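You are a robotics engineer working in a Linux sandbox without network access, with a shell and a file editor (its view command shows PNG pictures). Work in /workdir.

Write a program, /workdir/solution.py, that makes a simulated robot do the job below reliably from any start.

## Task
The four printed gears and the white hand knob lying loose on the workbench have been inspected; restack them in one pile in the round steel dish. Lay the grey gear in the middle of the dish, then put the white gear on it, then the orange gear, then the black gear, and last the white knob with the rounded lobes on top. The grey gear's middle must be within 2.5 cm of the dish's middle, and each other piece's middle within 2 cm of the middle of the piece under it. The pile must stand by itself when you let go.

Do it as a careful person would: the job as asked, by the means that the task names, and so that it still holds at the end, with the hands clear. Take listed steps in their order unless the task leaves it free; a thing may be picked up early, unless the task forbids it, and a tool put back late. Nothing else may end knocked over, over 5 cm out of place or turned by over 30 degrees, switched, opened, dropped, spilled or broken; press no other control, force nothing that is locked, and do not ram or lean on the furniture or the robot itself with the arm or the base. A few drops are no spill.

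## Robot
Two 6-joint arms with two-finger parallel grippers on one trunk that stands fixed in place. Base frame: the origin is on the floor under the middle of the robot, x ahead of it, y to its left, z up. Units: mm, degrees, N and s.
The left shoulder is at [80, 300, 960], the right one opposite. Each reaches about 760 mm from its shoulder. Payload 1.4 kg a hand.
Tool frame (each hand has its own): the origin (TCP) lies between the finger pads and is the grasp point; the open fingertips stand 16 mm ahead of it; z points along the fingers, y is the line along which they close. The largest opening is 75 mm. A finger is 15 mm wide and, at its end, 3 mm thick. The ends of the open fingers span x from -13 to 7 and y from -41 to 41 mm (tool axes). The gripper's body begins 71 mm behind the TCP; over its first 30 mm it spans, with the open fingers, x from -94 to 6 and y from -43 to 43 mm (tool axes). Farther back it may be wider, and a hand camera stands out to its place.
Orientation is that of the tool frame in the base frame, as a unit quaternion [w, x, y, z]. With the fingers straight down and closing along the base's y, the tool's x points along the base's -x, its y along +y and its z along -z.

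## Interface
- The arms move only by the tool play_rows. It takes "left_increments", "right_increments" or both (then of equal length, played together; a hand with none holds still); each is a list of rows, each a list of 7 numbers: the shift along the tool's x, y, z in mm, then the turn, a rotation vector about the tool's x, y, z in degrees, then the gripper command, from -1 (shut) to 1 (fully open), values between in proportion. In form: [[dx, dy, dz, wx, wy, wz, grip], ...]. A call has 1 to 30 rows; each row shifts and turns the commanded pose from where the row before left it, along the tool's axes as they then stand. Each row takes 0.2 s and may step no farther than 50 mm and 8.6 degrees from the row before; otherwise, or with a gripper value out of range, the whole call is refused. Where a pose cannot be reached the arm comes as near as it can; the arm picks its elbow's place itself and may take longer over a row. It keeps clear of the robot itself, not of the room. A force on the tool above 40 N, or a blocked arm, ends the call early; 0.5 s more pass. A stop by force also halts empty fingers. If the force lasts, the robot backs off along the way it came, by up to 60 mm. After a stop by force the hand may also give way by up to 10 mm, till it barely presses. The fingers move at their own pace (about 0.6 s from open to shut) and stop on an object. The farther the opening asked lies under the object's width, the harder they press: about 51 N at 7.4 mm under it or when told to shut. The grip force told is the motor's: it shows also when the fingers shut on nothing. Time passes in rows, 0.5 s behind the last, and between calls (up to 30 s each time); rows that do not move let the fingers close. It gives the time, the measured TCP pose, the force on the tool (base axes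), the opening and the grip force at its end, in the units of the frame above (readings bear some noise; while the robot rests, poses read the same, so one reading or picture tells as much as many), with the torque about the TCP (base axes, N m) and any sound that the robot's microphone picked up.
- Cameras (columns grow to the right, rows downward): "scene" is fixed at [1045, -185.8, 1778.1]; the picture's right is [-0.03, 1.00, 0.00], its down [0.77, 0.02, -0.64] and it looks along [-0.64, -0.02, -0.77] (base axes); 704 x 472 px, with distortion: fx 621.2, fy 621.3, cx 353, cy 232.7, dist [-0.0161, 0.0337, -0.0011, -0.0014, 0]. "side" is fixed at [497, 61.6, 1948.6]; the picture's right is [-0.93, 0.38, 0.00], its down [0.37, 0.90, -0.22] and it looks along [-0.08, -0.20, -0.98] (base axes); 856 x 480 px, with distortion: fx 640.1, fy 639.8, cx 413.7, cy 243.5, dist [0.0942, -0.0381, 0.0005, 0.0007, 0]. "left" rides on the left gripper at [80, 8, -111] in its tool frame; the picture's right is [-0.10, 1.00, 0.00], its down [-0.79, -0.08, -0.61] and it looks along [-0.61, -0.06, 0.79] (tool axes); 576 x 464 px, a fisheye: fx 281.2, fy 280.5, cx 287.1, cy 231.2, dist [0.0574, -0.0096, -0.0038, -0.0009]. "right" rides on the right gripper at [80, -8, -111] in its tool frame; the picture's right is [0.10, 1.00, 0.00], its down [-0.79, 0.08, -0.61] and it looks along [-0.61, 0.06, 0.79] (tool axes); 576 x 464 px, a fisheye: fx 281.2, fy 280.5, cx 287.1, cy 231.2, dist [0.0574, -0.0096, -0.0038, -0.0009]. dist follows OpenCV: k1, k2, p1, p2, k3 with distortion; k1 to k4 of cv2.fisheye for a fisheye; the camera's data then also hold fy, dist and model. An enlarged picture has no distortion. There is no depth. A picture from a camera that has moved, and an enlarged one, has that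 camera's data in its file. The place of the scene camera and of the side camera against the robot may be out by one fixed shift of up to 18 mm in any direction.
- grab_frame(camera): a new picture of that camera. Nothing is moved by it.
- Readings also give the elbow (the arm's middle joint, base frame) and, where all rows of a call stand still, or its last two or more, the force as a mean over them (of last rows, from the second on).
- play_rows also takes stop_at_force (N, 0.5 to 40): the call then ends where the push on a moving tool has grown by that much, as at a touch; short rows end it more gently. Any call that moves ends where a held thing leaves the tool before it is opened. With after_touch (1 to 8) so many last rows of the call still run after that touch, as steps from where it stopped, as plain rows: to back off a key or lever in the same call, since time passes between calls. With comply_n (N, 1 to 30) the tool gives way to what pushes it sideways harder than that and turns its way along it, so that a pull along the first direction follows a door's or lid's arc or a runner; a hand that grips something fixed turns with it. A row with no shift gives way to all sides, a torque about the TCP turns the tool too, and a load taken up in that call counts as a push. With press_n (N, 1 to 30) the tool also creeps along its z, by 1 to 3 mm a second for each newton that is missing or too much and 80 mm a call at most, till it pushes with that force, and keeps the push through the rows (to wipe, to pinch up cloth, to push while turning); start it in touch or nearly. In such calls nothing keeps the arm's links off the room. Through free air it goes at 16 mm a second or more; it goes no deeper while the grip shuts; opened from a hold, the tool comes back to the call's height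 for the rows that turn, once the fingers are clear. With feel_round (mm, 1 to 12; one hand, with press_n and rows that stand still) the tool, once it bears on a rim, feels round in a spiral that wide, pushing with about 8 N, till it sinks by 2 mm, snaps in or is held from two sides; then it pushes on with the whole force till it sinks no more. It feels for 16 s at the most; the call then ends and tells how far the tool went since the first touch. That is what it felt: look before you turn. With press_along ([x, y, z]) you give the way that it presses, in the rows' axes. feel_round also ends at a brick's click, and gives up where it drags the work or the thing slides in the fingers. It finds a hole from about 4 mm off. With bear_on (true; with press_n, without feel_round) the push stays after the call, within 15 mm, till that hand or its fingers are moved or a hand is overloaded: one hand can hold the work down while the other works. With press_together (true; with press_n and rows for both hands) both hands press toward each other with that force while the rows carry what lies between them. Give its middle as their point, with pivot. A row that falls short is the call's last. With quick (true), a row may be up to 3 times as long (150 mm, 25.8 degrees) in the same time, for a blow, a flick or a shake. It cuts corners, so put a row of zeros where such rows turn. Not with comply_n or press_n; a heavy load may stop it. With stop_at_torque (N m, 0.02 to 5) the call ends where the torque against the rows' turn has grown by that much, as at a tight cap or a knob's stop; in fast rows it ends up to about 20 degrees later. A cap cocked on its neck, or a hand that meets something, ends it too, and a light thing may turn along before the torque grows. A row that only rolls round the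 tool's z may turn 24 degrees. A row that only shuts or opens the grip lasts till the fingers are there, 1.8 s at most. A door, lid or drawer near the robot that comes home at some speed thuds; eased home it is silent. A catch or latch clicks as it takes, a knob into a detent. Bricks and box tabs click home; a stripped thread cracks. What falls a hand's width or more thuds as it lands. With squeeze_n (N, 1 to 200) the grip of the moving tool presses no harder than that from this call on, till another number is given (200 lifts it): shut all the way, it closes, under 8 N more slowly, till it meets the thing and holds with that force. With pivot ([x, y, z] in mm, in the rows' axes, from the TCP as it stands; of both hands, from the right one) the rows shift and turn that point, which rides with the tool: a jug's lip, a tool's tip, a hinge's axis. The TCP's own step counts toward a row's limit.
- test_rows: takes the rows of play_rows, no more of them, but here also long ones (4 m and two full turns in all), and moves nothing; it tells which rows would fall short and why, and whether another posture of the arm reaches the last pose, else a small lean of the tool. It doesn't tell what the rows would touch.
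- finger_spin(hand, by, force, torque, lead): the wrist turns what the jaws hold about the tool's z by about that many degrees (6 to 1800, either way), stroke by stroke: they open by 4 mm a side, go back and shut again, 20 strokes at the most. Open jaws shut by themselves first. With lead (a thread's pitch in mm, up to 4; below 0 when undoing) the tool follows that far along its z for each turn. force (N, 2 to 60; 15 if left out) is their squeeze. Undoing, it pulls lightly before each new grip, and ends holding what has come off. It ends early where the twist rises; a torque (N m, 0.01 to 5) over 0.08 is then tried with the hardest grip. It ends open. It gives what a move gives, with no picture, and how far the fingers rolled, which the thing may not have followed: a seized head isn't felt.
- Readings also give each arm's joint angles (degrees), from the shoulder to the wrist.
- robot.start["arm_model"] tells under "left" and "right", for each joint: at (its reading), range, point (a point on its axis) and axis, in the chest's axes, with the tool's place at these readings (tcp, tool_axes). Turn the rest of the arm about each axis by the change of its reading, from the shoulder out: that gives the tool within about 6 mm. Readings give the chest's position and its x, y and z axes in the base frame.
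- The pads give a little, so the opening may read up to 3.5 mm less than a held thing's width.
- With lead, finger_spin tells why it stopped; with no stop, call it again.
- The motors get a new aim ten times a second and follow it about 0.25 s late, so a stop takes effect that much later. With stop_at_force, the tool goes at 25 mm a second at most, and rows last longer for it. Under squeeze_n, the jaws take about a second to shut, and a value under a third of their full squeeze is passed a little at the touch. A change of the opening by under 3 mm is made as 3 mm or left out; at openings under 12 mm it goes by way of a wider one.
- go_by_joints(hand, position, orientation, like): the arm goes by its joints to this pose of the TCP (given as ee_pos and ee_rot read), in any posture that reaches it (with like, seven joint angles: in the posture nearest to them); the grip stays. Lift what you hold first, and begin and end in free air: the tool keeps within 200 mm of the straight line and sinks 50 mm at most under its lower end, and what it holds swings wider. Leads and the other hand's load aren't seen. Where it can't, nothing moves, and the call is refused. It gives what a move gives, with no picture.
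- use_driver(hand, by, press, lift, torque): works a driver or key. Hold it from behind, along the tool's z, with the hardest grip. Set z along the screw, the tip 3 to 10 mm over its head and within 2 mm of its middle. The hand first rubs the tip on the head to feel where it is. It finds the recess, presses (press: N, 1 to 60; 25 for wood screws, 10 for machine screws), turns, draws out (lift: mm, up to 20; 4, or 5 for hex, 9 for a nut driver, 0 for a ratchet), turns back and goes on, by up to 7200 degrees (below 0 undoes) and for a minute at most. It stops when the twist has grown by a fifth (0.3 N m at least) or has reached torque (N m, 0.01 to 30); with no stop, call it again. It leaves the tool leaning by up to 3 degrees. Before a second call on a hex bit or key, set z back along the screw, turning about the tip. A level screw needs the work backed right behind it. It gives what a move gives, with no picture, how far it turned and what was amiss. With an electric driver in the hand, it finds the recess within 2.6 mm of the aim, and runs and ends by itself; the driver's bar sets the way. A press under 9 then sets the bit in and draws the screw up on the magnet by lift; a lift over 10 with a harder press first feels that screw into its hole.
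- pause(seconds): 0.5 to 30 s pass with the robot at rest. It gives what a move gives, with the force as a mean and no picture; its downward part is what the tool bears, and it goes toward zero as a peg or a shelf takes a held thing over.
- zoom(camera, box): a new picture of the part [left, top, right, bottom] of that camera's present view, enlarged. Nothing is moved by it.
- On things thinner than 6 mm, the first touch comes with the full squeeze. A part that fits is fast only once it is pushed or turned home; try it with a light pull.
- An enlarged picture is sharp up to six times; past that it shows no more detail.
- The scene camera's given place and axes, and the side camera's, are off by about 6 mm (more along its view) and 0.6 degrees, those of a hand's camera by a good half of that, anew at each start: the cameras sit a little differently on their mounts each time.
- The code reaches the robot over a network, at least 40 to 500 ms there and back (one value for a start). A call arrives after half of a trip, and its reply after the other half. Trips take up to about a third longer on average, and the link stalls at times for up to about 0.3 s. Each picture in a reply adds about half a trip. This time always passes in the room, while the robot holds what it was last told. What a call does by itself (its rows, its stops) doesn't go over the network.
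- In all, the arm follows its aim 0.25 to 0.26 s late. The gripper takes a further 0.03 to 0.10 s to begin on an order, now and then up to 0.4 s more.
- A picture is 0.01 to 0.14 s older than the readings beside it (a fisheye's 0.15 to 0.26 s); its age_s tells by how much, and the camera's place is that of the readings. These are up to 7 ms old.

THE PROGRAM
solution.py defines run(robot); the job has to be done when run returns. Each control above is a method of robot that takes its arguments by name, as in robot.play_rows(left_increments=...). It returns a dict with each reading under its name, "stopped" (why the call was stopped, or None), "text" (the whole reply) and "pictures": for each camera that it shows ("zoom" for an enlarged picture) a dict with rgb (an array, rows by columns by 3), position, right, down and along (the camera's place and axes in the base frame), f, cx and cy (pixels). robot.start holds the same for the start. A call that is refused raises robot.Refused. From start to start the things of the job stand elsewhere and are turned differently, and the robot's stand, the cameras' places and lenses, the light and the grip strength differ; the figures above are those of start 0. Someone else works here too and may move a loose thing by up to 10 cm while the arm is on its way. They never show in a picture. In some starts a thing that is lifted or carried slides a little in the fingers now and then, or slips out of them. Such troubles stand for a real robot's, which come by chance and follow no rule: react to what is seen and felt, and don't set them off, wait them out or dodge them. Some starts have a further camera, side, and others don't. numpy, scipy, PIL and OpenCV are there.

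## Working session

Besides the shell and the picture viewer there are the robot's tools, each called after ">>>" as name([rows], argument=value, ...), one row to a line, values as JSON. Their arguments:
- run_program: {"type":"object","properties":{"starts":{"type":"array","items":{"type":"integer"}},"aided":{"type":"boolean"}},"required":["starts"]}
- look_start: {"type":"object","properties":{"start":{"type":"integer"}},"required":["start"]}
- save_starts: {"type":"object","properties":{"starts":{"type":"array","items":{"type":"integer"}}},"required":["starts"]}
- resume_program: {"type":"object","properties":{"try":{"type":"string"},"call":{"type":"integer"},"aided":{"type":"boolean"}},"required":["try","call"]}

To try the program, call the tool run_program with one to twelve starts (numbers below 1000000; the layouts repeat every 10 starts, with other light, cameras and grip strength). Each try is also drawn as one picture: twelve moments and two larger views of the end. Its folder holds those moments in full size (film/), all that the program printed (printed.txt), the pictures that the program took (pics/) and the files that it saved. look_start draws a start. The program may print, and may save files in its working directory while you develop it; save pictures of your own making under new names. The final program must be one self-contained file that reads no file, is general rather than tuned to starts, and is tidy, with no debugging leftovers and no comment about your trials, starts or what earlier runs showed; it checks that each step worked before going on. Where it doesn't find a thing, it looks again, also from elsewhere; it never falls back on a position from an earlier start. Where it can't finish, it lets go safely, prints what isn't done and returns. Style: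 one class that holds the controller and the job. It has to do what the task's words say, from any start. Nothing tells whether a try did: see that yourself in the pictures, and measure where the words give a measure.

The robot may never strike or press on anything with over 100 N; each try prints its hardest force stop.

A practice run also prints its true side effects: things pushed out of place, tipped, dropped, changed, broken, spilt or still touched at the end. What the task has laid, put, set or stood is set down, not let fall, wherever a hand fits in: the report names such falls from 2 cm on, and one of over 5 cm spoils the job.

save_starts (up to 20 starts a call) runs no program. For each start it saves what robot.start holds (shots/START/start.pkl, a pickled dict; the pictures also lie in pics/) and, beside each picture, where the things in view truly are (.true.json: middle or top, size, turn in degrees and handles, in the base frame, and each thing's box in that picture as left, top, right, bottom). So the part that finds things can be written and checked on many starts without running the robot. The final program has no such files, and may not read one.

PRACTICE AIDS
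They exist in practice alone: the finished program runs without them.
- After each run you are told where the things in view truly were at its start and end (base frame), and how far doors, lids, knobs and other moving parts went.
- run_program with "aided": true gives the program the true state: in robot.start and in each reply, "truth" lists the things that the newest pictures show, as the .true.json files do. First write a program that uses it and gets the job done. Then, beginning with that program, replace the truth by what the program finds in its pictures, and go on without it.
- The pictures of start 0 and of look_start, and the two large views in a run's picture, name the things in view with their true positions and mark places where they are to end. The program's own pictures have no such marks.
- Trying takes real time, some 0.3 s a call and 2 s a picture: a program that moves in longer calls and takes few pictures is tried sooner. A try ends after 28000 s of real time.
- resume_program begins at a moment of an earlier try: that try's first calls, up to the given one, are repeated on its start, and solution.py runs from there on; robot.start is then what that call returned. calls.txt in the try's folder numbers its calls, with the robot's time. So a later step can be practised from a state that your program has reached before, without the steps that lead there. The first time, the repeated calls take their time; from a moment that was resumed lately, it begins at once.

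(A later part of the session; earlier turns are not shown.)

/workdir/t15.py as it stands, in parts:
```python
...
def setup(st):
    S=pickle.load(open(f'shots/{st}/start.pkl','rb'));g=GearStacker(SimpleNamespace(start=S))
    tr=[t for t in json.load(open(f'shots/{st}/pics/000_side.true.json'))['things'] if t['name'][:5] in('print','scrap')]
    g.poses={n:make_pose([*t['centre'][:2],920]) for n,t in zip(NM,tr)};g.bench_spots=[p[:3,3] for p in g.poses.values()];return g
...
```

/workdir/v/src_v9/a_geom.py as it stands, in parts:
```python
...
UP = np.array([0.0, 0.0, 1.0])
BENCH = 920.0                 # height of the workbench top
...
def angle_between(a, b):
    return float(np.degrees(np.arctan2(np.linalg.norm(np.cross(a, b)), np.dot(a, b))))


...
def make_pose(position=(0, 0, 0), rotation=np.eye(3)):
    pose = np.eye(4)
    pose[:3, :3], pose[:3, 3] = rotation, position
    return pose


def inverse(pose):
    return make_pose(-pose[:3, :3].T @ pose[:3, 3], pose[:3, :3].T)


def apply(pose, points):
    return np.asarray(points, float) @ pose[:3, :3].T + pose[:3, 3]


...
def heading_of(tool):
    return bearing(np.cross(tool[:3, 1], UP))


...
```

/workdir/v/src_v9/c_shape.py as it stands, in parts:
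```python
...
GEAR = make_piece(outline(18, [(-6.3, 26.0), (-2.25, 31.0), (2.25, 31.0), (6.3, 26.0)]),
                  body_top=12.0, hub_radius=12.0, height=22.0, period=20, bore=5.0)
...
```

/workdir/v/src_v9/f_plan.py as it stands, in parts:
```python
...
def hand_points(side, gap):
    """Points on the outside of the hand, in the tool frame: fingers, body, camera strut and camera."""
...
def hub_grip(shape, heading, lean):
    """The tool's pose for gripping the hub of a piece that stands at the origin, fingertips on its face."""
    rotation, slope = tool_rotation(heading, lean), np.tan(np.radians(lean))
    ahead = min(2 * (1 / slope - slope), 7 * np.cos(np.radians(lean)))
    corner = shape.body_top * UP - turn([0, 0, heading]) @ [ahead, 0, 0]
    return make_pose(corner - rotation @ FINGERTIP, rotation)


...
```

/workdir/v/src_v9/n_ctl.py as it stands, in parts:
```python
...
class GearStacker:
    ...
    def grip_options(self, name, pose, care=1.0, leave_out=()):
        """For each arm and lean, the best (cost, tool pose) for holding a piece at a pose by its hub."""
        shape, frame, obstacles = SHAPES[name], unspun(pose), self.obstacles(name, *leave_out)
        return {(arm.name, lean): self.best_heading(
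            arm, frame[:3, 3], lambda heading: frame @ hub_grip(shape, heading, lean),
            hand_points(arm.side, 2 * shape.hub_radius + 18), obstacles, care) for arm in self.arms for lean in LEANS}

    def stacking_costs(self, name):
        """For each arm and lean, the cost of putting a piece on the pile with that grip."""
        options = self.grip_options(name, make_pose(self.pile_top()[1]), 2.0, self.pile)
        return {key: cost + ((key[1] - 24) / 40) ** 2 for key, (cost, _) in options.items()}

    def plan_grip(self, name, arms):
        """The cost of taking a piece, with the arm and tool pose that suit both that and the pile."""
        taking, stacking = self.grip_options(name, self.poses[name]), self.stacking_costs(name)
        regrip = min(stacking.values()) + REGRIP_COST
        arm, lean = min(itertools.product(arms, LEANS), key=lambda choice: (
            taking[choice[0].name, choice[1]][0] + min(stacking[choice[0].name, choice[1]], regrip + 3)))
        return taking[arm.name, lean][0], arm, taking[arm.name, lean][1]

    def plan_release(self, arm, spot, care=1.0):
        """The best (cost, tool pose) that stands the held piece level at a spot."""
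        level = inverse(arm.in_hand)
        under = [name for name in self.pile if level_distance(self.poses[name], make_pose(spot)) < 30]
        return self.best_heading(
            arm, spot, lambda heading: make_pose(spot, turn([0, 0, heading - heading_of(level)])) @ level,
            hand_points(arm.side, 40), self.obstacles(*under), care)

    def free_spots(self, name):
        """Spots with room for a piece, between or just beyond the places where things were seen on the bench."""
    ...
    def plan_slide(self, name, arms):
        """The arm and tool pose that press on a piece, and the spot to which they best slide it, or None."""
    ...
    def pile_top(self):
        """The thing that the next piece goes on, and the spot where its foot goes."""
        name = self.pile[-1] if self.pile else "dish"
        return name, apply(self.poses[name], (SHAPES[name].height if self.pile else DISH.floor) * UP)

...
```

```bash
cd /workdir; sed -n 280,475p src/n_ctl.py
```

```text
        picture = self.close_up(camera, middle(shape, known), 70)
        pose, support = fit_shape(picture, shape, known, 8, hide=self.screens(name), slack=STANDING)
        self.note("pile", name, picture, pose, support)
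        aside = sight_gaps(middle(shape, known)[None], middle(shape, pose)[None], picture["position"])[0]
        self.note("aside", name, None, pose, aside)
        return support > 0.3 and aside < 9

    def check_pile(self):
        """Follows the pile if its dish was moved, and strikes off the pieces that are no longer seen on it.
        Returns what stands there: the dish, the pile, and the next piece if that has slipped onto it."""
        dish = self.find_on_bench("scene", "dish", self.poses["dish"], 100)
        if dish is not None and level_distance(dish, self.poses["dish"]) > 8:
            shift = (dish - self.poses["dish"])[:3, 3]
            self.poses.update({name: shifted(self.poses[name], shift) for name in ["dish"] + self.pile})
        top = make_pose(self.pile_top()[1])
        for name in ORDER[len(self.pile):][:1]:
            if name in self.poses and level_distance(self.poses[name], top) < 25:
                self.poses[name] = top
                if self.is_on_pile("scene", name):
                    return ["dish", *self.pile, name]
                del self.poses[name]
        while self.pile and not any(self.is_on_pile(camera, self.pile[-1]) for camera in self.cameras):
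            del self.poses[self.pile.pop()]
        return ["dish", *self.pile] if self.pile else []

    def search_by_hand(self, wanted):
        """Looks over the near and the far part of the bench with the hands' cameras, till nothing is missing."""
        target = np.mean(self.bench_spots or bench_grid(200), 0)
        for arm in sorted(self.arms, key=lambda arm: -arm.side * target[1]):
            for radius, height, lean, sweep in LOOKOUTS:
                if wanted - set(self.poses):
                    heading = np.clip(bearing(target - arm.linkage.column) + sweep, -40, 40)
                    place = arm.linkage.column + turn([0, 0, heading]) @ [radius, 0, height]
                    arm.opening = FULL_GAP
                    self.travel(arm, make_pose(place, tool_rotation(heading, lean)), margin=35)
                    self.calibrate(arm, self.hand_picture(arm, radius=75))
                    self.search(arm.name)
            if not arm.parked:
                self.park(arm)

    def survey(self):
        """Draws the arms back and makes a fresh map. For what is missing it looks again: with the other
        cameras, and with the arms elsewhere. What is not seen again stays in the map only to be kept clear of."""
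        for choice in range(3):
            for arm in self.arms:
                if arm.load and choice:
                    self.set_aside(arm, self.resting_spot(arm))
                if arm.load:
                    self.travel(arm, shifted(self.plan_release(arm, self.resting_spot(arm))[1], 45 * UP))
                elif choice or not arm.parked:
                    self.park(arm, choice)
            kept = self.check_pile() if self.pile else []
            earlier, self.poses = self.poses, {name: self.poses[name] for name in kept}
            held = [arm.load for arm in self.arms if arm.load]
            pieces = ORDER if choice < 2 else ORDER[:len(self.pile) + 1]
            wanted = {"dish"} if held else {"dish", *pieces}
            for camera in self.cameras:
                if wanted - set(self.poses):
                    self.search(camera)
            if choice == 1:
                self.search_by_hand(wanted)
            missing = wanted - set(self.poses)
            self.poses = {name: pose for name, pose in {**earlier, **self.poses}.items() if name not in held}
            if not missing:
                return
        raise RuntimeError("not found: " + ", ".join(missing))

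    # ---- looking with the hands' cameras

    def calibrate(self, arm, picture):
        """Corrects where the camera sits on the hand by the outline of the fingers."""
        tool = self.tool(arm)
        seen, support = fit_fingers(picture, tool, self.gap(arm))
        self.note("fingers", None, picture, inverse(tool) @ seen, support)
        if support > max(0.45, arm.mount_support):
            arm.mount, arm.mount_support = inverse(seen) @ tool @ arm.mount, support
        return self.placed(arm.name, picture)

    def hand_picture(self, arm, name=None, radius=55.0):
        """A close picture of the fingertips and a thing of the map, once the arm has come to rest."""
        self.reading = self.robot.pause(seconds=0.5)
        centres = [self.tool(arm)[:3, 3]]
        if name:
            spread = circle(max(1.0, SHAPES[name].radius - 35))
            centres += list(middle(SHAPES[name], self.poses[name]) + np.pad(spread, ((0, 0), (0, 1))))
        return self.close_up(arm.name, centres, radius)

    def sight(self, arm, picture, name, reach):
        """The pose at which a hand's camera sees a thing of the map."""
        shape, known = SHAPES[name], self.poses[name]
        tilt, slack = (0, LEVEL) if shape is DISH else (4 if reach > 20 else 0, LOOSE)
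        seen, support = fit_shape(picture, shape, known, reach, reach, tilt, self.screens(name, arm), slack)
        self.note("locate", name, picture, seen, support)
        if support < 0.28 or angle_between(seen[:3, 2], known[:3, 2]) > 12:
            raise RuntimeError(f"the {name} is not where it was")
        return seen

    def anchor(self, arm, name, seen):
        """Corrects where the hand is in the map by where it sees a thing of the map. A large correction
        rather means that the thing was moved: it counts only when a new map bears it out."""
        known, tool, read = self.poses[name], self.tool(arm), self.read_pose(arm)
        rotation = turn_between(seen[:3, 2], known[:3, 2])
        shift = known[:3, 3] + rotation @ (tool - seen)[:3, 3] - read[:3, 3]
        change, doubt, size = np.linalg.norm([shift - arm.shift, shift - arm.doubted_shift, shift], axis=1)
        if size > 60 or (change > 30 and doubt > 12):
            arm.doubted_shift = shift
            raise RuntimeError(f"the {name} seems to have been moved")
        arm.shift, arm.twist = shift, make_pose(rotation=read[:3, :3].T @ rotation @ tool[:3, :3])
        arm.anchored = True
        for other in self.arms:
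            if not other.anchored:
                other.shift = shift
        self.poses[name] = make_pose(known[:3, 3], rotation @ seen[:3, :3])

    def locate(self, arm, picture, name, reach):
        """Anchors the hand on a thing in its picture, and returns the picture as it then stands in the map."""
        self.anchor(arm, name, self.sight(arm, picture, name, reach))
        return self.placed(arm.name, picture)

    def inspect_load(self, arm, picture):
        """Measures how the held piece sits in the fingers, searching wider if it has slid."""
        tool = self.tool(arm)
        for reach, tilt, needed in ((6, 4, 0.42), (14, 32, 0.3)):
            seen, support = fit_shape(picture, SHAPES[arm.load], tool @ arm.in_hand, reach, reach, tilt,
                                      hide=self.screens(arm.load, arm))
            self.note("load", arm.load, picture, seen, support)
            if support > needed:
                arm.in_hand = inverse(tool) @ seen
                return
        raise RuntimeError(f"the {arm.load} is not seen in the fingers")

    # ---- planning

    def sight_clearance(self, arm, tool):
        """By how much a hand's camera sees past the dish's rim: to the fingertips, or to the pile under them."""
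        watched = apply(tool, FINGERTIP)
        if self.pile and level_distance(tool, self.poses[self.pile[-1]]) < 30:
            watched = apply(self.poses[self.pile[-1]], GEAR.body_top / 2 * UP)
        line = np.linspace((tool @ arm.mount)[:3, 3], watched, 30)
        return clearance(line, np.array([obstacle(DISH, self.poses["dish"])]))

    def awkwardness(self, arm, tool, bulk, obstacles, care):
        """The cost of working at a pose: under 2 with room to spare, over 20 where it is out of reach, blocked,
        or hidden from the hand's camera. A stretched arm places the tool less well, which counts `care` times."""
        angles, stretch = joint_angles(arm.linkage, self.as_read(arm, shifted(tool, 8 * UP)))
        travel_left = np.minimum(angles - arm.linkage.limits[:, 0], arm.linkage.limits[:, 1] - angles).min()
        points = apply(tool, bulk)
        return (care * 10 / max(stretch, 1.0) + tightness(stretch, 5) + tightness(travel_left - 2, 5)
                + tightness(clearance(points, obstacles), 11) + tightness(points[bulk[:, 2] < -40, 2].min() - BENCH, 7)
                + tightness(self.sight_clearance(arm, tool), 5))

    def best_heading(self, arm, spot, tool_at, bulk, obstacles, care=1.0):
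        """The best (cost, tool pose) of those that `tool_at(heading)` gives around the way to a spot."""
        best = np.inf, None
        for offset in (0, -12, 12, -24, 24, -36, 36, -48, 48, -60, 60, -75, 75):
            if (offset / 70) ** 2 < best[0]:
                tool = tool_at(bearing(spot - arm.linkage.column) + offset)
                cost = self.awkwardness(arm, tool, bulk, obstacles, care) + (offset / 70) ** 2
                best = min(best, (cost, tool), key=FIRST)
        return best

    def grip_options(self, name, pose, care=1.0, leave_out=()):
        """For each arm and lean, the best (cost, tool pose) for holding a piece at a pose by its hub."""
        shape, frame, obstacles = SHAPES[name], unspun(pose), self.obstacles(name, *leave_out)
        return {(arm.name, lean): self.best_heading(
            arm, frame[:3, 3], lambda heading: frame @ hub_grip(shape, heading, lean),
            hand_points(arm.side, 2 * shape.hub_radius + 18), obstacles, care) for arm in self.arms for lean in LEANS}

    def stacking_costs(self, name):
        """For each arm and lean, the cost of putting a piece on the pile with that grip."""
        options = self.grip_options(name, make_pose(self.pile_top()[1]), 2.0, self.pile)
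        return {key: cost + ((key[1] - 24) / 40) ** 2 for key, (cost, _) in options.items()}

    def plan_grip(self, name, arms):
        """The cost of taking a piece, with the arm and tool pose that suit both that and the pile."""
        taking, stacking = self.grip_options(name, self.poses[name]), self.stacking_costs(name)
        regrip = min(stacking.values()) + REGRIP_COST
        arm, lean = min(itertools.product(arms, LEANS), key=lambda choice: (
            taking[choice[0].name, choice[1]][0] + min(stacking[choice[0].name, choice[1]], regrip + 3)))
        return taking[arm.name, lean][0], arm, taking[arm.name, lean][1]

    def plan_release(self, arm, spot, care=1.0):
        """The best (cost, tool pose) that stands the held piece level at a spot."""
        level = inverse(arm.in_hand)
        under = [name for name in self.pile if level_distance(self.poses[name], make_pose(spot)) < 30]
        return self.best_heading(
            arm, spot, lambda heading: make_pose(spot, turn([0, 0, heading - heading_of(level)])) @ level,
            hand_points(arm.side, 40), self.obstacles(*under), care)

    def free_spots(self, name):
        """Spots with room for a piece, between or just beyond the places where things were seen on the bench."""
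        hull = cv2.convexHull(np.float32([spot[:2] + [beyond, 0] for spot in self.bench_spots for beyond in (0, 50)]))
        grid = itertools.product(*(np.arange(low, high, 18.0) for low, high in zip(hull.min(0)[0], hull.max(0)[0])))
        spots = np.reshape([(*spot, BENCH) for spot in grid if cv2.pointPolygonTest(hull, spot, True) > -10], (-1, 3))
        solid = self.obstacles(name)
        solid[:, 2] = -np.inf
```

```bash
cd /workdir; cat src/a_geom.py src/e_kin.py src/f_plan.py; cat t15.py; cat src/zz_hard.py
```

```text
"""Stacks four gears and a hand knob in a steel dish.

The things are found by fitting their outlines to pictures. Each piece is gripped by its hub, centred over
the pile as the hand's camera sees it, set down, and checked before the next one is fetched.
Units: mm and degrees.
"""
import functools
import itertools
import operator
from types import SimpleNamespace

import cv2
import numpy as np
from scipy.optimize import linear_sum_assignment
from scipy.spatial.transform import Rotation

UP = np.array([0.0, 0.0, 1.0])
BENCH = 920.0                 # height of the workbench top
WORK_AREA = ((220, 820), (-800, 800))                                   # x and y range that is searched
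ORDER = ["grey gear", "white gear", "orange gear", "black gear", "knob"]
TINTS = {"grey gear": (-0.17, -0.23), "white gear": (0.18, -0.14),      # see gear_tint
         "orange gear": (-0.35, 0.21), "black gear": (-0.80, -0.20)}
HAND_SHADE = np.array([-0.2, -0.045])                                   # how a tint differs under the hand
FULL_GAP = 75.0
FINGERTIP = np.array([6.5, 0.0, 15.5])                        # the fingers' lowest corner, in the tool frame
LEANS = (10, 16, 22, 28, 34, 39, 43, 47, 50, 53, 55, 57)      # degrees from straight down
LOOKOUTS = ((370, 170, 30, 0), (290, 110, 12, 15), (290, 110, 12, -15))      # radius, height, lean, sweep
IMPOSSIBLE = 20.0             # the cost of a pose that is out of reach or blocked
REGRIP_COST = 2.0             # what setting a piece down for a new grip has to save
FIRST = operator.itemgetter(0)


# ---------------------------------------------------------------- poses (4 x 4, mm)

def unit(v):
    return v / (np.linalg.norm(v, axis=-1, keepdims=True) + 1e-12)


def turn(vector):
    """Rotation matrix of a rotation vector given in degrees."""
    return Rotation.from_rotvec(np.asarray(vector, float), degrees=True).as_matrix()


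def turn_vector(matrix):
    return Rotation.from_matrix(matrix).as_rotvec(degrees=True)


def turn_between(a, b):
    """The smallest rotation that takes direction a to direction b."""
    return turn(unit(np.cross(a, b)) * angle_between(a, b))


def angle_between(a, b):
    return float(np.degrees(np.arctan2(np.linalg.norm(np.cross(a, b)), np.dot(a, b))))


def bearing(v):
    return float(np.degrees(np.arctan2(v[1], v[0])))


def make_pose(position=(0, 0, 0), rotation=np.eye(3)):
    pose = np.eye(4)
    pose[:3, :3], pose[:3, 3] = rotation, position
    return pose


def inverse(pose):
    return make_pose(-pose[:3, :3].T @ pose[:3, 3], pose[:3, :3].T)


def apply(pose, points):
    return np.asarray(points, float) @ pose[:3, :3].T + pose[:3, 3]


def shifted(pose, shift):
    return make_pose(pose[:3, 3] + shift, pose[:3, :3])


def turned(pose, rotation):
    """The pose turned about its own origin by a rotation given in base axes."""
    return make_pose(pose[:3, 3], rotation @ pose[:3, :3])


def blend(a, b, share):
    rotation = a[:3, :3] @ turn(share * turn_vector(a[:3, :3].T @ b[:3, :3]))
    return make_pose(a[:3, 3] + share * (b[:3, 3] - a[:3, 3]), rotation)


def level_distance(a, b):
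    return float(np.linalg.norm(a[:2, 3] - b[:2, 3]))


def heading_of(tool):
    return bearing(np.cross(tool[:3, 1], UP))


def unspun(pose):
    """The pose without its turn about its own z axis."""
    return make_pose(pose[:3, 3], turn_between(UP, pose[:3, 2]))


def tool_rotation(heading, lean):
    """Fingers that close along a level line and lean from straight down toward a heading."""
    return turn([0, 0, heading]) @ turn([0, -lean, 0]) @ np.diag([-1.0, 1.0, -1.0])


# ---------------------------------------------------------------- arm kinematics

def make_linkage(model, chest):
    """Reduces the robot's arm model to a turning column, two links and a three-axis wrist."""
    moving = [i for i, (low, high) in enumerate(model["range"]) if high > low]
    points = apply(chest, np.array(model["point"])[moving])
    axes = np.array(model["axis"])[moving] @ chest[:3, :3].T
    tool = chest @ make_pose(model["tcp"], np.array(model["tool_axes"]).T)
    wrist = points[5] + axes[5] * ((points[4] - points[5]) @ axes[5])
    across = unit(np.cross(UP, wrist - points[0]))
    natural = [UP, across, across, across, np.cross(across, tool[:3, 2]), tool[:3, 2]]
    linkage = SimpleNamespace(
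        column=np.r_[points[0, :2], points[1, 2]], offset=np.linalg.norm((points[1] - points[0])[:2]),
        lengths=np.linalg.norm([points[2] - points[1], points[3] - points[2], wrist - points[3]], axis=1),
        wrist=apply(inverse(tool), wrist), signs=np.sign((axes * natural).sum(1)), zero=np.zeros(6),
        limits=np.array(model["range"])[moving])
    linkage.zero = np.array(model["at"])[moving] - joint_angles(linkage, tool)[0]
    return linkage


def joint_angles(linkage, tool):
    """The joint angles of the elbow-up posture, and the mm by which the arm could stretch farther."""
    upper, fore, hand = linkage.lengths
    wrist, z = apply(tool, linkage.wrist) - linkage.column, tool[:3, 2]
    swing = np.arctan2(wrist[1], wrist[0])
    out, across = np.array([np.cos(swing), np.sin(swing), 0]), np.array([-np.sin(swing), np.cos(swing), 0])
    pitch = np.arctan2(z @ out, z[2]) % (2 * np.pi)
    r, h = wrist @ out - linkage.offset - hand * np.sin(pitch), wrist[2] - hand * np.cos(pitch)
    elbow = np.arccos(np.clip((r * r + h * h - upper ** 2 - fore ** 2) / (2 * upper * fore), -1, 1))
    shoulder = np.arctan2(r, h) - np.arctan2(fore * np.sin(elbow), upper + fore * np.cos(elbow))
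    hinge = out * np.cos(pitch) - UP * np.sin(pitch)
    angles = [swing, shoulder, elbow, pitch - shoulder - elbow, -np.arcsin(np.clip(z @ across, -1, 1)),
              np.arctan2(-hinge @ tool[:3, 1], hinge @ tool[:3, 0])]
    return linkage.zero + linkage.signs * np.degrees(angles), upper + fore - np.hypot(r, h)


def tool_pose(linkage, angles):
    swing, shoulder, elbow, bend, sway, roll = (angles - linkage.zero) * linkage.signs
    pitches = np.radians(np.cumsum([shoulder, elbow, bend]))
    wrist = [linkage.offset + linkage.lengths @ np.sin(pitches), 0, linkage.lengths @ np.cos(pitches)]
    rotation = turn([0, 0, swing]) @ Rotation.from_euler(
        "YXZ", [shoulder + elbow + bend, sway, roll], degrees=True).as_matrix()
    return make_pose(linkage.column + turn([0, 0, swing]) @ wrist - rotation @ linkage.wrist, rotation)


def within_reach(linkage, tool, spare=2.0):
    """The pose itself, or one near it that keeps a little room to the ends of the arm's travel."""
    for _ in range(4):
        angles, stretch = joint_angles(linkage, tool)
        tool = shifted(tool, max(0.0, spare - stretch) * unit((linkage.column - tool[:3, 3]) * [1, 1, 0]))
    return tool_pose(linkage, np.clip(angles, linkage.limits[:, 0] + 2, linkage.limits[:, 1] - 2))


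def pose_error(tool, goal):
    return np.r_[goal[:3, 3] - tool[:3, 3], turn_vector(goal[:3, :3] @ tool[:3, :3].T)]


def fine_step(linkage, angles, error):
    """Joint steps for a small move that spare the shoulder, which sticks and slips the most. The turn
    about the elbow's axis is what gives way for it."""
    tool = tool_pose(linkage, angles)
    jacobian = np.array([pose_error(tool, tool_pose(linkage, angles + 0.1 * joint)) for joint in np.eye(6)]).T / 0.1
    weights = np.eye(6)
    weights[3:, 3:] -= 0.85 * np.outer(jacobian[3:, 2], jacobian[3:, 2])
    weighted = weights @ jacobian * [1, 0, 1, 1, 1, 1]
    return np.linalg.solve(weighted.T @ weighted + 1e-3 * np.eye(6), weighted.T @ weights @ error)


# ---------------------------------------------------------------- room for the hand

@functools.lru_cache
def hand_points(side, gap):
    """Points on the outside of the hand, in the tool frame: fingers, body, camera strut and camera."""
    y = gap / 2
    lines = [[(7.5, y + 2, 15), (10, y + 15, -38), (6, 45, -71), (6, 50, -101), (6, 0, -101), (6, 0, -71)],
             [(-8, y + 2, 15), (-94, 45, -71)], [(-5, 0, -101), (-5, 0, -200)]]
    lines = [np.array(line, float) * [1, mirror, 1] for line in lines for mirror in (1, -1)]
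    lines.append(np.array([(0, 0, -128), (88, 8 * side, -120)], float))
    camera = make_pose((86, 8.6 * side, -119), turn([0, 0, 6 * side]) @ turn([0, -38, 0]))
    housing = apply(camera, list(itertools.product((-13, 13), (-13, 0, 13), (-10, 10))))
    return np.vstack([line_samples(line[:-1], line[1:], 9)[:, :3] for line in lines]
                     + [line[:1] for line in lines] + [housing])


def obstacle(shape, pose):
    """An upright tube that contains a thing: x, y, inner and outer radius, height of the top."""
    if shape is DISH:
        return [*pose[:2, 3], shape.wall - 2, shape.radius + 3, pose[2, 3] + DISH.height]
    return [*middle(shape, pose)[:2], -np.inf, shape.radius, apply(pose, shape.edges[:, :3])[:, 2].max()]


def obstacle_gaps(points, obstacles):
    """How far each point lies beside, and above, each obstacle."""
    distance = np.linalg.norm(points[:, None, :2] - obstacles[:, :2], axis=2)
    return np.maximum(distance - obstacles[:, 3], obstacles[:, 2] - distance), points[:, 2:] - obstacles[:, 4]


def clearance(points, obstacles):
    return float(np.maximum(*obstacle_gaps(points, obstacles)).min(initial=100.0))


def lift_to_clear(points, obstacles, margin):
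    beside, above = obstacle_gaps(points, obstacles)
    return float((margin - above)[beside < margin].max(initial=0.0))


def hub_grip(shape, heading, lean):
    """The tool's pose for gripping the hub of a piece that stands at the origin, fingertips on its face."""
    rotation, slope = tool_rotation(heading, lean), np.tan(np.radians(lean))
    ahead = min(2 * (1 / slope - slope), 7 * np.cos(np.radians(lean)))
    corner = shape.body_top * UP - turn([0, 0, heading]) @ [ahead, 0, 0]
    return make_pose(corner - rotation @ FINGERTIP, rotation)


def hub_share(shape, in_hand):
    """The share of a piece's hub, by height, that lies between the finger pads."""
    x, _, z = apply(in_hand, np.outer(np.linspace(shape.body_top, shape.height, 20), UP)).T
    return float(np.mean((x < 7) & (z < 15.5) & (x > -7 - 0.8 * (15.5 - z))))


def hub_press(point, heading, lean, roll):
    """The pose of a tool, rolled onto its side for a longer reach, whose shut fingertips rest on a point."""
    rotation = tool_rotation(heading, lean) @ turn([0, 0, roll])
    return make_pose(point - rotation @ [3, 2.5 * np.sign(roll), 14], rotation)


def tightness(room, comfortable):
    """A cost that is 1 at a comfortable amount of room and rises steeply as the room runs out."""
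    return (comfortable / max(room, 1.0)) ** 2 + 10 * max(0.0, 1.0 - room)


def arm_balls(linkage, tool):
    """Centres of balls, about 50 mm in radius, that fill an arm."""
    swing, shoulder, elbow = ((joint_angles(linkage, tool)[0] - linkage.zero) * linkage.signs)[:3]
    pitches = np.radians([shoulder, shoulder + elbow])
    links = linkage.lengths[:2, None] * np.c_[np.sin(pitches), [0, 0], np.cos(pitches)]
    joints = np.vstack([linkage.column, linkage.column + np.cumsum(links, 0) @ turn([0, 0, swing]).T,
                        apply(tool, [linkage.wrist, [-35, 0, -55]])])
    return np.vstack([line_samples(joints[:-1], joints[1:], 25)[:, :3], joints])


def sight_gaps(balls, points, eye):
    """For each point, how near its line of sight comes to the centre of any ball."""
    return np.linalg.norm(np.cross(unit(points - eye)[:, None], balls - eye), axis=2).min(1)


from lib import *
import os
src=open('src/n_ctl.py').read()
if os.environ.get('OLD'): src=src.replace('tightness(clearance(line_of_sight, tall), 5)','0')
exec(src);wrap=lambda a:(a+180)%360-180
_sl=sight_lines
hidden_by.__globals__['sight_lines']=lambda p,e,P,r:_sl(p,e,P,125)
def vis(g,a,T,n,P=None):
    P=g.poses[n] if P is None else P;eye=(T@a.mount)[:3,3];e=visible_edges(SHAPES[n],P,eye);p=apply(P,e[:,:3]);h=np.zeros(len(p),bool)
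    for m,Q in g.poses.items():
        if m!=n:
            k=hidden_by(SHAPES[m],Q,p,eye);h|=k
            if k.mean()>.4: print('  ',n,P[:2,3].round(),'by',m,Q[:2,3].round(),round(k.mean(),2),'eye',eye.round(),'lean %.0f'%angle_between(T[:3,2],-UP),'roll' if abs(T[2,1])>.1 else '')
    g.vis=min(getattr(g,'vis',1),1-h.mean());return 1-h.mean()
NM=['grey gear','dish','white gear','orange gear','black gear','knob']
def setup(st):
    S=pickle.load(open(f'shots/{st}/start.pkl','rb'));g=GearStacker(SimpleNamespace(start=S))
    tr=[t for t in json.load(open(f'shots/{st}/pics/000_side.true.json'))['things'] if t['name'][:5] in('print','scrap')]
    g.poses={n:make_pose([*t['centre'][:2],920]) for n,t in zip(NM,tr)};g.bench_spots=[p[:3,3] for p in g.poses.values()];return g
def sim(g):
    out='';ok=True
    for k in range(10):
        if len(g.pile)==5: return out,ok
        n=ORDER[len(g.pile)];spot=g.pile_top()[1];c,a,T=g.plan_grip(n,g.arms)
        if c>IMPOSSIBLE/2:
            a,T,sp=g.plan_slide(n,g.arms);c2=g.awkwardness(a,T,hand_points(a.side,0),g.obstacles(n),1)
            out+=f" | {n[:2]} DRAG({c:.0f}) {a.name[0]} {c2:.1f} l{angle_between(T[:3,2],-UP):.0f} r{np.linalg.norm((g.poses[n][:3,3]-a.linkage.column)[:2]):.0f} {None if sp is None else (sp-g.poses[n][:3,3])[:2].round()}"
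            vis(g,a,shifted(T,18*UP),n)
            if sp is None: return out,False
            g.poses[n]=make_pose(sp);continue
        vis(g,a,T,n);a.load=n;a.in_hand=inverse(T)@g.poses.pop(n);d=g.plan_release(a,spot,2)[0]
        out+=f" | {a.name[0]} {c:.1f}/{d:.1f} l{angle_between(T[:3,2],-UP):.0f} h{wrap(bearing(T[:3,2])-bearing(T[:3,3]-a.linkage.column)):.0f}"
        if d>min(g.stacking_costs(n).values())+REGRIP_COST:
            c,sp=g.handiest(n,g.free_spots(n),lambda s:g.plan_release(a,s)[0])
            if c<d: g.poses[n]=make_pose(sp);a.load=None;out+=' RELAY';continue
        a.load=None
        if d>IMPOSSIBLE: return out,False
        g.poses[n]=make_pose(spot);g.pile.append(n)
    return out,False
if __name__=='__main__':
  if len(sys.argv)<2:
    for st in range(10):
        t0=time.time();print(st,*sim(setup(st)),round(time.time()-t0,1))
  else:
    rng=np.random.default_rng(int(sys.argv[1]));bad=0;N=int(sys.argv[2]);nd=nr=0;VV=[]
    for i in range(N):
        g=setup(i%10)
        while 1:
            n=NM[rng.integers(6)] if len(sys.argv)<4 else 'dish';P=shifted(g.poses[n],turn([0,0,rng.uniform(-70,70)])@[rng.uniform(50,100),0,0])
            if all(level_distance(P,p)>SHAPES[n].radius+SHAPES[m].radius+5 for m,p in g.poses.items() if m!=n): break
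        g.poses[n]=P;g.bench_spots.append(P[:3,3]);o,ok=sim(g);bad+=not ok;nd+='DRAG' in o;nr+='RELAY' in o;VV.append(getattr(g,'vis',1))
        if not ok: print(i%10,n,P[:2,3].round(),o[-70:])
    print('bad',bad,'drag',nd,'relay',nr,'of',N,'least visible',np.sort(VV)[:14].round(2).tolist())

GREYS=[(505,-297),(544,-22),(475,-361),(544,165),(487,-319),(465,-371),(481,-325),(554,-305),(553,-346),(524,-353)]
HARD={0:('dish',69,-34),1:('dish',103,-18),2:('dish',109,16),3:('white gear',30,57),5:('dish',109,-34),6:('dish',88,-26)}
_run=run
def run(robot):
    g=[t for t in robot.start['truth'] if t['name']=='printed gear'][0]['centre'][:2]
    name,dx,dy=HARD[int(np.argmin(np.linalg.norm(np.array(GREYS)-g,axis=1)))];d=np.array([dx,dy,0.])
    s=GearStacker(robot)
    def arrange():
        s.survey()
        if name=='dish':
            c=s.poses['dish'][:3,3];arm=min(s.arms,key=lambda a:np.linalg.norm(a.linkage.column-c))
            R=tool_rotation(bearing(c-arm.linkage.column),18)
            s.travel(arm,make_pose(c+90*UP,R));s.locate(arm,s.calibrate(arm,s.hand_picture(arm,'dish',80)),'dish',40)
            arm.opening=0.;s.move(arm,make_pose(c+46*UP+30*unit(d),R),pace=8)
            s.move(arm,make_pose(c+44*UP+55*unit(d)+d,R),pace=5);s.move(arm,make_pose(c+46*UP+30*unit(d)+d,R),make_pose(c+120*UP+d,R))
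            s.poses['dish']=shifted(s.poses['dish'],d)
        else:
            spot=s.poses[name][:3,3]+d;s.set_aside(s.pick(name),spot)
        return s.withdraw()
    print('arranged',s.persist(arrange,3))
    st=dict(robot.pause(seconds=.5));st['arm_model']=robot.start['arm_model']
    st['pictures']={c:robot.grab_frame(camera=c)['pictures'][c] for c in robot.start['pictures']}
    _run(SimpleNamespace(start=st,Refused=robot.Refused,**{k:getattr(robot,k) for k in('play_rows','zoom','grab_frame','go_by_joints','pause')}))
```

```bash
cd /workdir; sed -n 80,140p runs/025_start71/log.txt; cat src/c_shape.py | head -80
```

```text
73 205 SETBACK RuntimeError: the pile is out of reach
74 205 TRUTH [(501, 95, 945, 0), (504, 99, 941, 0), (599, 45, 944, 0), (565, 203, 931, 0), (709, -140, 931, 0), (680, 228, 934, 0)]
76 211   move right [ 589.1   31.3 1015. ] err [-16.7 -13.7  -1.3  -0.5  -0.1  -0.5]
77 214   move right [ 598.5   -5.1 1005.7] err [ 2.1  0.2 -9.5 -0.9  0.8  0.3]
78 214 bench dish [498.2  96.1 915.3] 0.37 d [ 2.   5.1 -4.7] tilt [-0.9 -0.8] #27
79 214 pile grey gear [493.6  89.5 930.6] 0.31 d [-1.1 -0.1 -3.4] tilt [-0.4 -0.1] #28
79 214 aside grey gear [493.6  89.5 930.6] 2.98  
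79 214 direct white gear [0. 0. 0.] 84.8  
79 214 relay white gear [nan nan nan] inf  
79 214 SETBACK RuntimeError: the pile is out of reach
80 214 TRUTH [(501, 95, 945, 0), (504, 98, 941, 0), (616, 4, 974, 2), (565, 203, 931, 0), (709, -140, 931, 0), (680, 228, 934, 0)]
82 220   move right [ 598.4   -5.7 1015. ] err [-0.4 -0.4  0.3  0.1 -0.4  0. ]
83 221   move right [598.2  -5.1 992.5] err [  0.5  -0.4 -14.6  -1.2   1.4   0.3]
84 221 bench dish [499.5  98.9 912.4] 0.41 d [ 3.3  7.9 -7.6] tilt [-1.1 -1.2] #29
85 221 pile grey gear [494.5  91.2 928.7] 0.35 d [-0.2  1.7 -5.3] tilt [-0.6 -0.3] #30
85 221 aside grey gear [494.5  91.2 928.7] 2.94  
85 221 direct white gear [0. 0. 0.] 84.8  
85 221 relay white gear [nan nan nan] inf  
85 221 SETBACK RuntimeError: the pile is out of reach
86 221 TRUTH [(501, 95, 945, 0), (504, 98, 941, 0), (616, 5, 962, 2), (565, 203, 931, 0), (709, -140, 931, 0), (680, 228, 934, 0)]
88 227   move right [ 598.5   -5.5 1015. ] err [-1.2 -0.8  0.3 -0.2 -0.  -0.1]
89 228   move right [598.   -5.1 992.5] err [ -0.3  -0.8 -15.2  -1.3   1.6  -0. ]
90 228 bench dish [499.2  98.1 913.1] 0.4 d [ 2.9  7.2 -6.9] tilt [-1.  -1.1] #31
91 228 pile grey gear [494.6  91.4 928.5] 0.34 d [-0.1  1.8 -5.5] tilt [-0.6 -0.3] #32
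91 228 aside grey gear [494.6  91.4 928.5] 2.95  
91 228 direct white gear [0. 0. 0.] 84.8  
91 228 relay white gear [nan nan nan] inf  
91 228 SETBACK RuntimeError: the pile is out of reach
92 228 TRUTH [(501, 95, 945, 0), (504, 98, 941, 0), (615, 4, 961, 2), (565, 203, 931, 0), (709, -140, 931, 0), (680, 228, 934, 0)]
94 234   move right [ 597.6   -5.9 1015. ] err [-1.7 -0.9 -0.7 -0.  -0.3 -0.1]
95 235   move right [598.   -5.1 992.5] err [ -0.4  -1.  -14.5  -1.3   1.8   0.1]
96 235 bench dish [498.6  97.1 914.1] 0.4 d [ 2.4  6.2 -5.9] tilt [-0.9 -1. ] #33
97 235 pile grey gear [494.5  91.2 928.7] 0.32 d [-0.2  1.7 -5.3] tilt [-0.5 -0.3] #34
97 235 aside grey gear [494.5  91.2 928.7] 2.94  
97 235 direct white gear [0. 0. 0.] 84.8  
97 235 relay white gear [nan nan nan] inf  
97 235 SETBACK RuntimeError: the pile is out of reach
98 235 TRUTH [(501, 95, 945, 0), (504, 98, 941, 0), (615, 5, 962, 2), (565, 203, 931, 0), (709, -140, 931, 0), (680, 228, 934, 0)]
100 241   move right [ 597.6   -6.2 1015. ] err [-0.7 -0.2  2.5  0.  -0.5  0. ]
101 242   move right [598.   -5.1 992.5] err [  0.4  -0.9 -14.9  -1.3   1.6  -0. ]
102 242 bench dish [497.9  95.5 915.7] 0.39 d [ 1.7  4.5 -4.3] tilt [-0.6 -0.7] #35
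103 242 pile grey gear [494.5  91.2 928.7] 0.34 d [-0.2  1.7 -5.3] tilt [-0.5 -0.3] #36
103 242 aside grey gear [494.5  91.2 928.7] 2.97  
103 242 direct white gear [0. 0. 0.] 84.8  
103 242 relay white gear [nan nan nan] inf  
103 242 SETBACK RuntimeError: the pile is out of reach
104 242 TRUTH [(501, 95, 945, 0), (504, 98, 941, 0), (615, 5, 961, 2), (565, 203, 931, 0), (709, -140, 931, 0), (680, 228, 934, 0)]
106 248   move right [ 597.3   -6.  1015. ] err [-1.4 -0.8  1.8 -0.1 -0.   0.1]
107 250   move right [598.   -5.1 992.5] err [  0.2  -0.9 -13.9  -1.2   1.5  -0.2]
108 250 bench dish [498.7  97.3 913.9] 0.4 d [ 2.5  6.4 -6.1] tilt [-0.9 -1. ] #37
109 250 pile grey gear [494.3  90.9 929. ] 0.31 d [-0.4  1.4 -5. ] tilt [-0.5 -0.2] #38
109 250 aside grey gear [494.3  90.9 929. ] 2.98  
109 250 direct white gear [0. 0. 0.] 84.8  
109 250 relay white gear [nan nan nan] inf  
109 250 SETBACK RuntimeError: the pile is out of reach
110 250 TRUTH [(501, 95, 945, 0), (504, 98, 941, 0), (615, 5, 963, 2), (565, 203, 931, 0), (709, -140, 931, 0), (680, 228, 934, 0)]
112 255   move right [ 597.9   -5.5 1015. ] err [-1.2 -0.4  0.1 -0.  -0.1  0.1]
113 256   move right [598.   -5.1 992.5] err [ -0.5  -0.5 -16.4  -1.4   1.9  -0. ]
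114 256 bench dish [498.3  96.4 914.7] 0.41 d [ 2.1  5.4 -5.3] tilt [-0.7 -0.9] #39
115 256 pile grey gear [494.6  91.4 928.5] 0.33 d [-0.1  1.9 -5.5] tilt [-0.5 -0.3] #40
115 256 aside grey gear [494.6  91.4 928.5] 2.96  
# ---------------------------------------------------------------- shapes (origin: middle of the foot)

def outline(repeats, profile):
    """Polygon made of a repeated run of (degrees, radius) corners."""
    polar = np.array([(a + k * 360 / repeats, r) for k in range(repeats) for a, r in profile])
    angles = np.radians(polar[:, 0])
    return polar[:, 1:] * np.c_[np.cos(angles), np.sin(angles)]


def circle(radius):
    return outline(int(np.clip(3 * radius, 16, 96)), [(0, radius)])


def line_samples(starts, ends, spacing=2.5):
    """Rows of point, direction and length for short pieces of straight lines."""
    rows = [np.zeros((0, 7))]
    for a, b in zip(starts, ends):
        length = np.linalg.norm(b - a)
        n = max(1, round(length / spacing))
        points = a + np.outer((np.arange(n) + 0.5) / n, b - a)
        rows.append(np.c_[points, np.tile([*unit(b - a), length / n], (n, 1))])
    return np.vstack(rows)


def ring_samples(polygon, height, spacing=2.5):
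    corners = np.c_[polygon, np.full(len(polygon), height)]
    return line_samples(corners, np.roll(corners, -1, 0), spacing)


def make_piece(body, body_top, hub_radius, height, period, bore=None, flare=0.0):
    """A flat body with a round hub on it, whose foot may flare out. Each is a prism: its outline at
    the foot, the heights of foot and top, and the scale of the outline at the top."""
    prisms = [(body, 0.0, body_top, 1.0),
              (circle(hub_radius + flare), body_top, height, hub_radius / (hub_radius + flare))]
    rings = [ring_samples(polygon * scale, z) for polygon, low, high, taper in prisms
             for z, scale in ((low, 1.0), (high, taper))]
    if bore:
        rings += [ring_samples(circle(bore), z) for z in (0.0, height)]
    radii = np.linalg.norm(body, axis=1)
    profile = np.interp(np.radians(np.arange(-180, 180.5, 0.5)),
                        np.arctan2(body[:, 1], body[:, 0]), radii, period=2 * np.pi)
    return SimpleNamespace(prisms=prisms, edges=np.vstack(rings), profile=profile, radius=radii.max(),
                           body_top=body_top, hub_radius=hub_radius, height=height, period=period)


def make_dish(rings, floor):
    """A dish that shows as (radius, height) rings: the rim, the wall's lower end outside, and inside."""
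    edges = np.vstack([ring_samples(circle(radius), height, 5) for radius, height in rings])
    return SimpleNamespace(prisms=[], edges=edges, radius=rings[0][0], height=rings[0][1],
                           wall=(rings[1][0] + rings[2][0]) / 2, floor=floor, period=0)


GEAR = make_piece(outline(18, [(-6.3, 26.0), (-2.25, 31.0), (2.25, 31.0), (6.3, 26.0)]),
                  body_top=12.0, hub_radius=12.0, height=22.0, period=20, bore=5.0)
KNOB = make_piece(outline(6, [(a, 21 + 3 * np.cos(np.radians(6 * a))) for a in np.arange(-30, 30, 7.5)]),
                  body_top=13.6, hub_radius=9.1, height=27.7, period=60, flare=0.75)
DISH = make_dish([(73.5, 42.0), (64.5, 10.5), (63.5, 11.2)], floor=14.0)
SHAPES = {**dict.fromkeys(TINTS, GEAR), "knob": KNOB, "dish": DISH}
FINGER_OUTLINE = np.array([[9.5, 14.9, -38.4], [7.3, 6.3, -14.2], [7.2, 1.6, 12.8],
                           [4.2, 0.2, 16.5], [-7.7, 0.0, 15.1], [-36.9, 0.9, -20.4]])


def middle(shape, pose):
    return apply(pose, [0, 0, shape.height / 2])


def sight_lines(points, eye, pose, reach):
    """Points along the lines of sight from model points toward the eye, in a body's own frame."""
    back = inverse(pose)
    points, eye = apply(back, points), apply(back, eye)
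    steps = np.r_[0.7:8:0.9, 8:reach:2.0]
    return (points[:, None] + unit(eye - points)[:, None] * steps[:, None]).transpose(2, 0, 1)


def hidden_by(shape, pose, points, eye):
    """Which points a piece or the dish hides from the eye."""
    if not shape.prisms:
        local, eye = apply(inverse(pose), points), apply(inverse(pose), eye)
        rays = eye - local
        at_rim = local + rays * np.clip((shape.height - local[:, 2]) / np.maximum(rays[:, 2], 1e-3), 0, 1)[:, None]
```

```bash
cd /workdir; cat > t27.py <<'EOF'
import sys;sys.argv=sys.argv[:1]
from t15 import *
g=setup(1)
for n,p in {'dish':(496.2,91),'knob':(668.3,219.4),'black gear':(701.6,-143.9),'white gear':(591.4,40.4),'orange gear':(554.8,193),'grey gear':(535.7,-28.5)}.items(): g.poses[n]=make_pose([*p,920])
g.bench_spots=[p[:3,3] for p in g.poses.values()]
g.poses['grey gear']=make_pose(g.pile_top()[1]);g.pile=['grey gear']
for a in g.arms: a.shift=np.array([-8,-7,0.])
n='white gear'
tk=g.grip_options(n,g.poses[n]);sc=g.stacking_costs(n)
for k in tk: print(k,round(tk[k][0],1),round(heading_of(tk[k][1])),round(sc[k],1))
c,a,T=g.plan_grip(n,g.arms);print(c,a.name,angle_between(T[:3,2],-UP),heading_of(T))
print('slide',g.plan_slide(n,g.arms)[2])
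P=g.poses.pop(n);a.load=n
for dl in (0,1,2,3,4,5):
    a.in_hand=inverse(hub_grip(GEAR,69,55+dl))
    cs=np.array([g.plan_release(a,s)[0] for s in g.free_spots(n)])
    Tt=g.plan_release(a,P[:3,3])[1];b=hand_points(a.side,40)
    print(dl,'direct',g.plan_release(a,g.pile_top()[1],2)[0],'spots',np.sort(cs)[:5].round(1),'low',(apply(Tt,b)[b[:,2]<-40,2].min()-BENCH).round(1))
EOF
python3 t27.py
```

```text
('left', 10) 1187.4 -50 460.4
('left', 16) 919.2 -26 181.3
('left', 22) 698.2 -38 1.4
('left', 28) 453.2 -26 0.7
('left', 34) 201.5 -26 0.7
('left', 39) 110.4 -26 0.8
('left', 43) 114.6 -26 1.0
('left', 47) 209.9 -26 3.0
('left', 50) 202.0 -74 6.7
('left', 53) 198.5 22 49.2
('left', 55) 196.9 22 62.0
('left', 57) 198.5 22 82.5
('right', 10) 1609.6 -3 1367.8
('right', 16) 1378.2 69 1073.5
('right', 22) 1148.5 69 793.0
('right', 28) 941.7 69 539.7
('right', 34) 704.6 33 279.4
('right', 39) 493.1 45 59.1
('right', 43) 322.2 33 2.2
('right', 47) 180.0 45 4.4
('right', 50) 80.9 57 13.4
('right', 53) 45.8 69 56.0
('right', 55) 10.3 69 66.9
('right', 57) 12.1 69 90.0
10.28869001691652 right 55.000000000000014 68.6452372582947
slide [568.2 -17.9 920. ]
0 direct 66.26360165257427 spots [0.7 0.7 0.7 0.7 0.7] low 9.5
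1 direct 76.98231487484195 spots [1.3 1.3 1.3 1.3 1.3] low 6.6
2 direct 89.32496155278874 spots [3.7 3.7 3.7 3.7 3.8] low 3.7
3 direct 100.20170618657991 spots [51.1 51.1 51.1 51.1 51.1] low 0.8
4 direct 100.82706650708464 spots [79.9 80.  80.  80.  80. ] low -2.1
5 direct 101.70290673727484 spots [108.8 108.8 108.8 108.8 108.8] low -5.0
```

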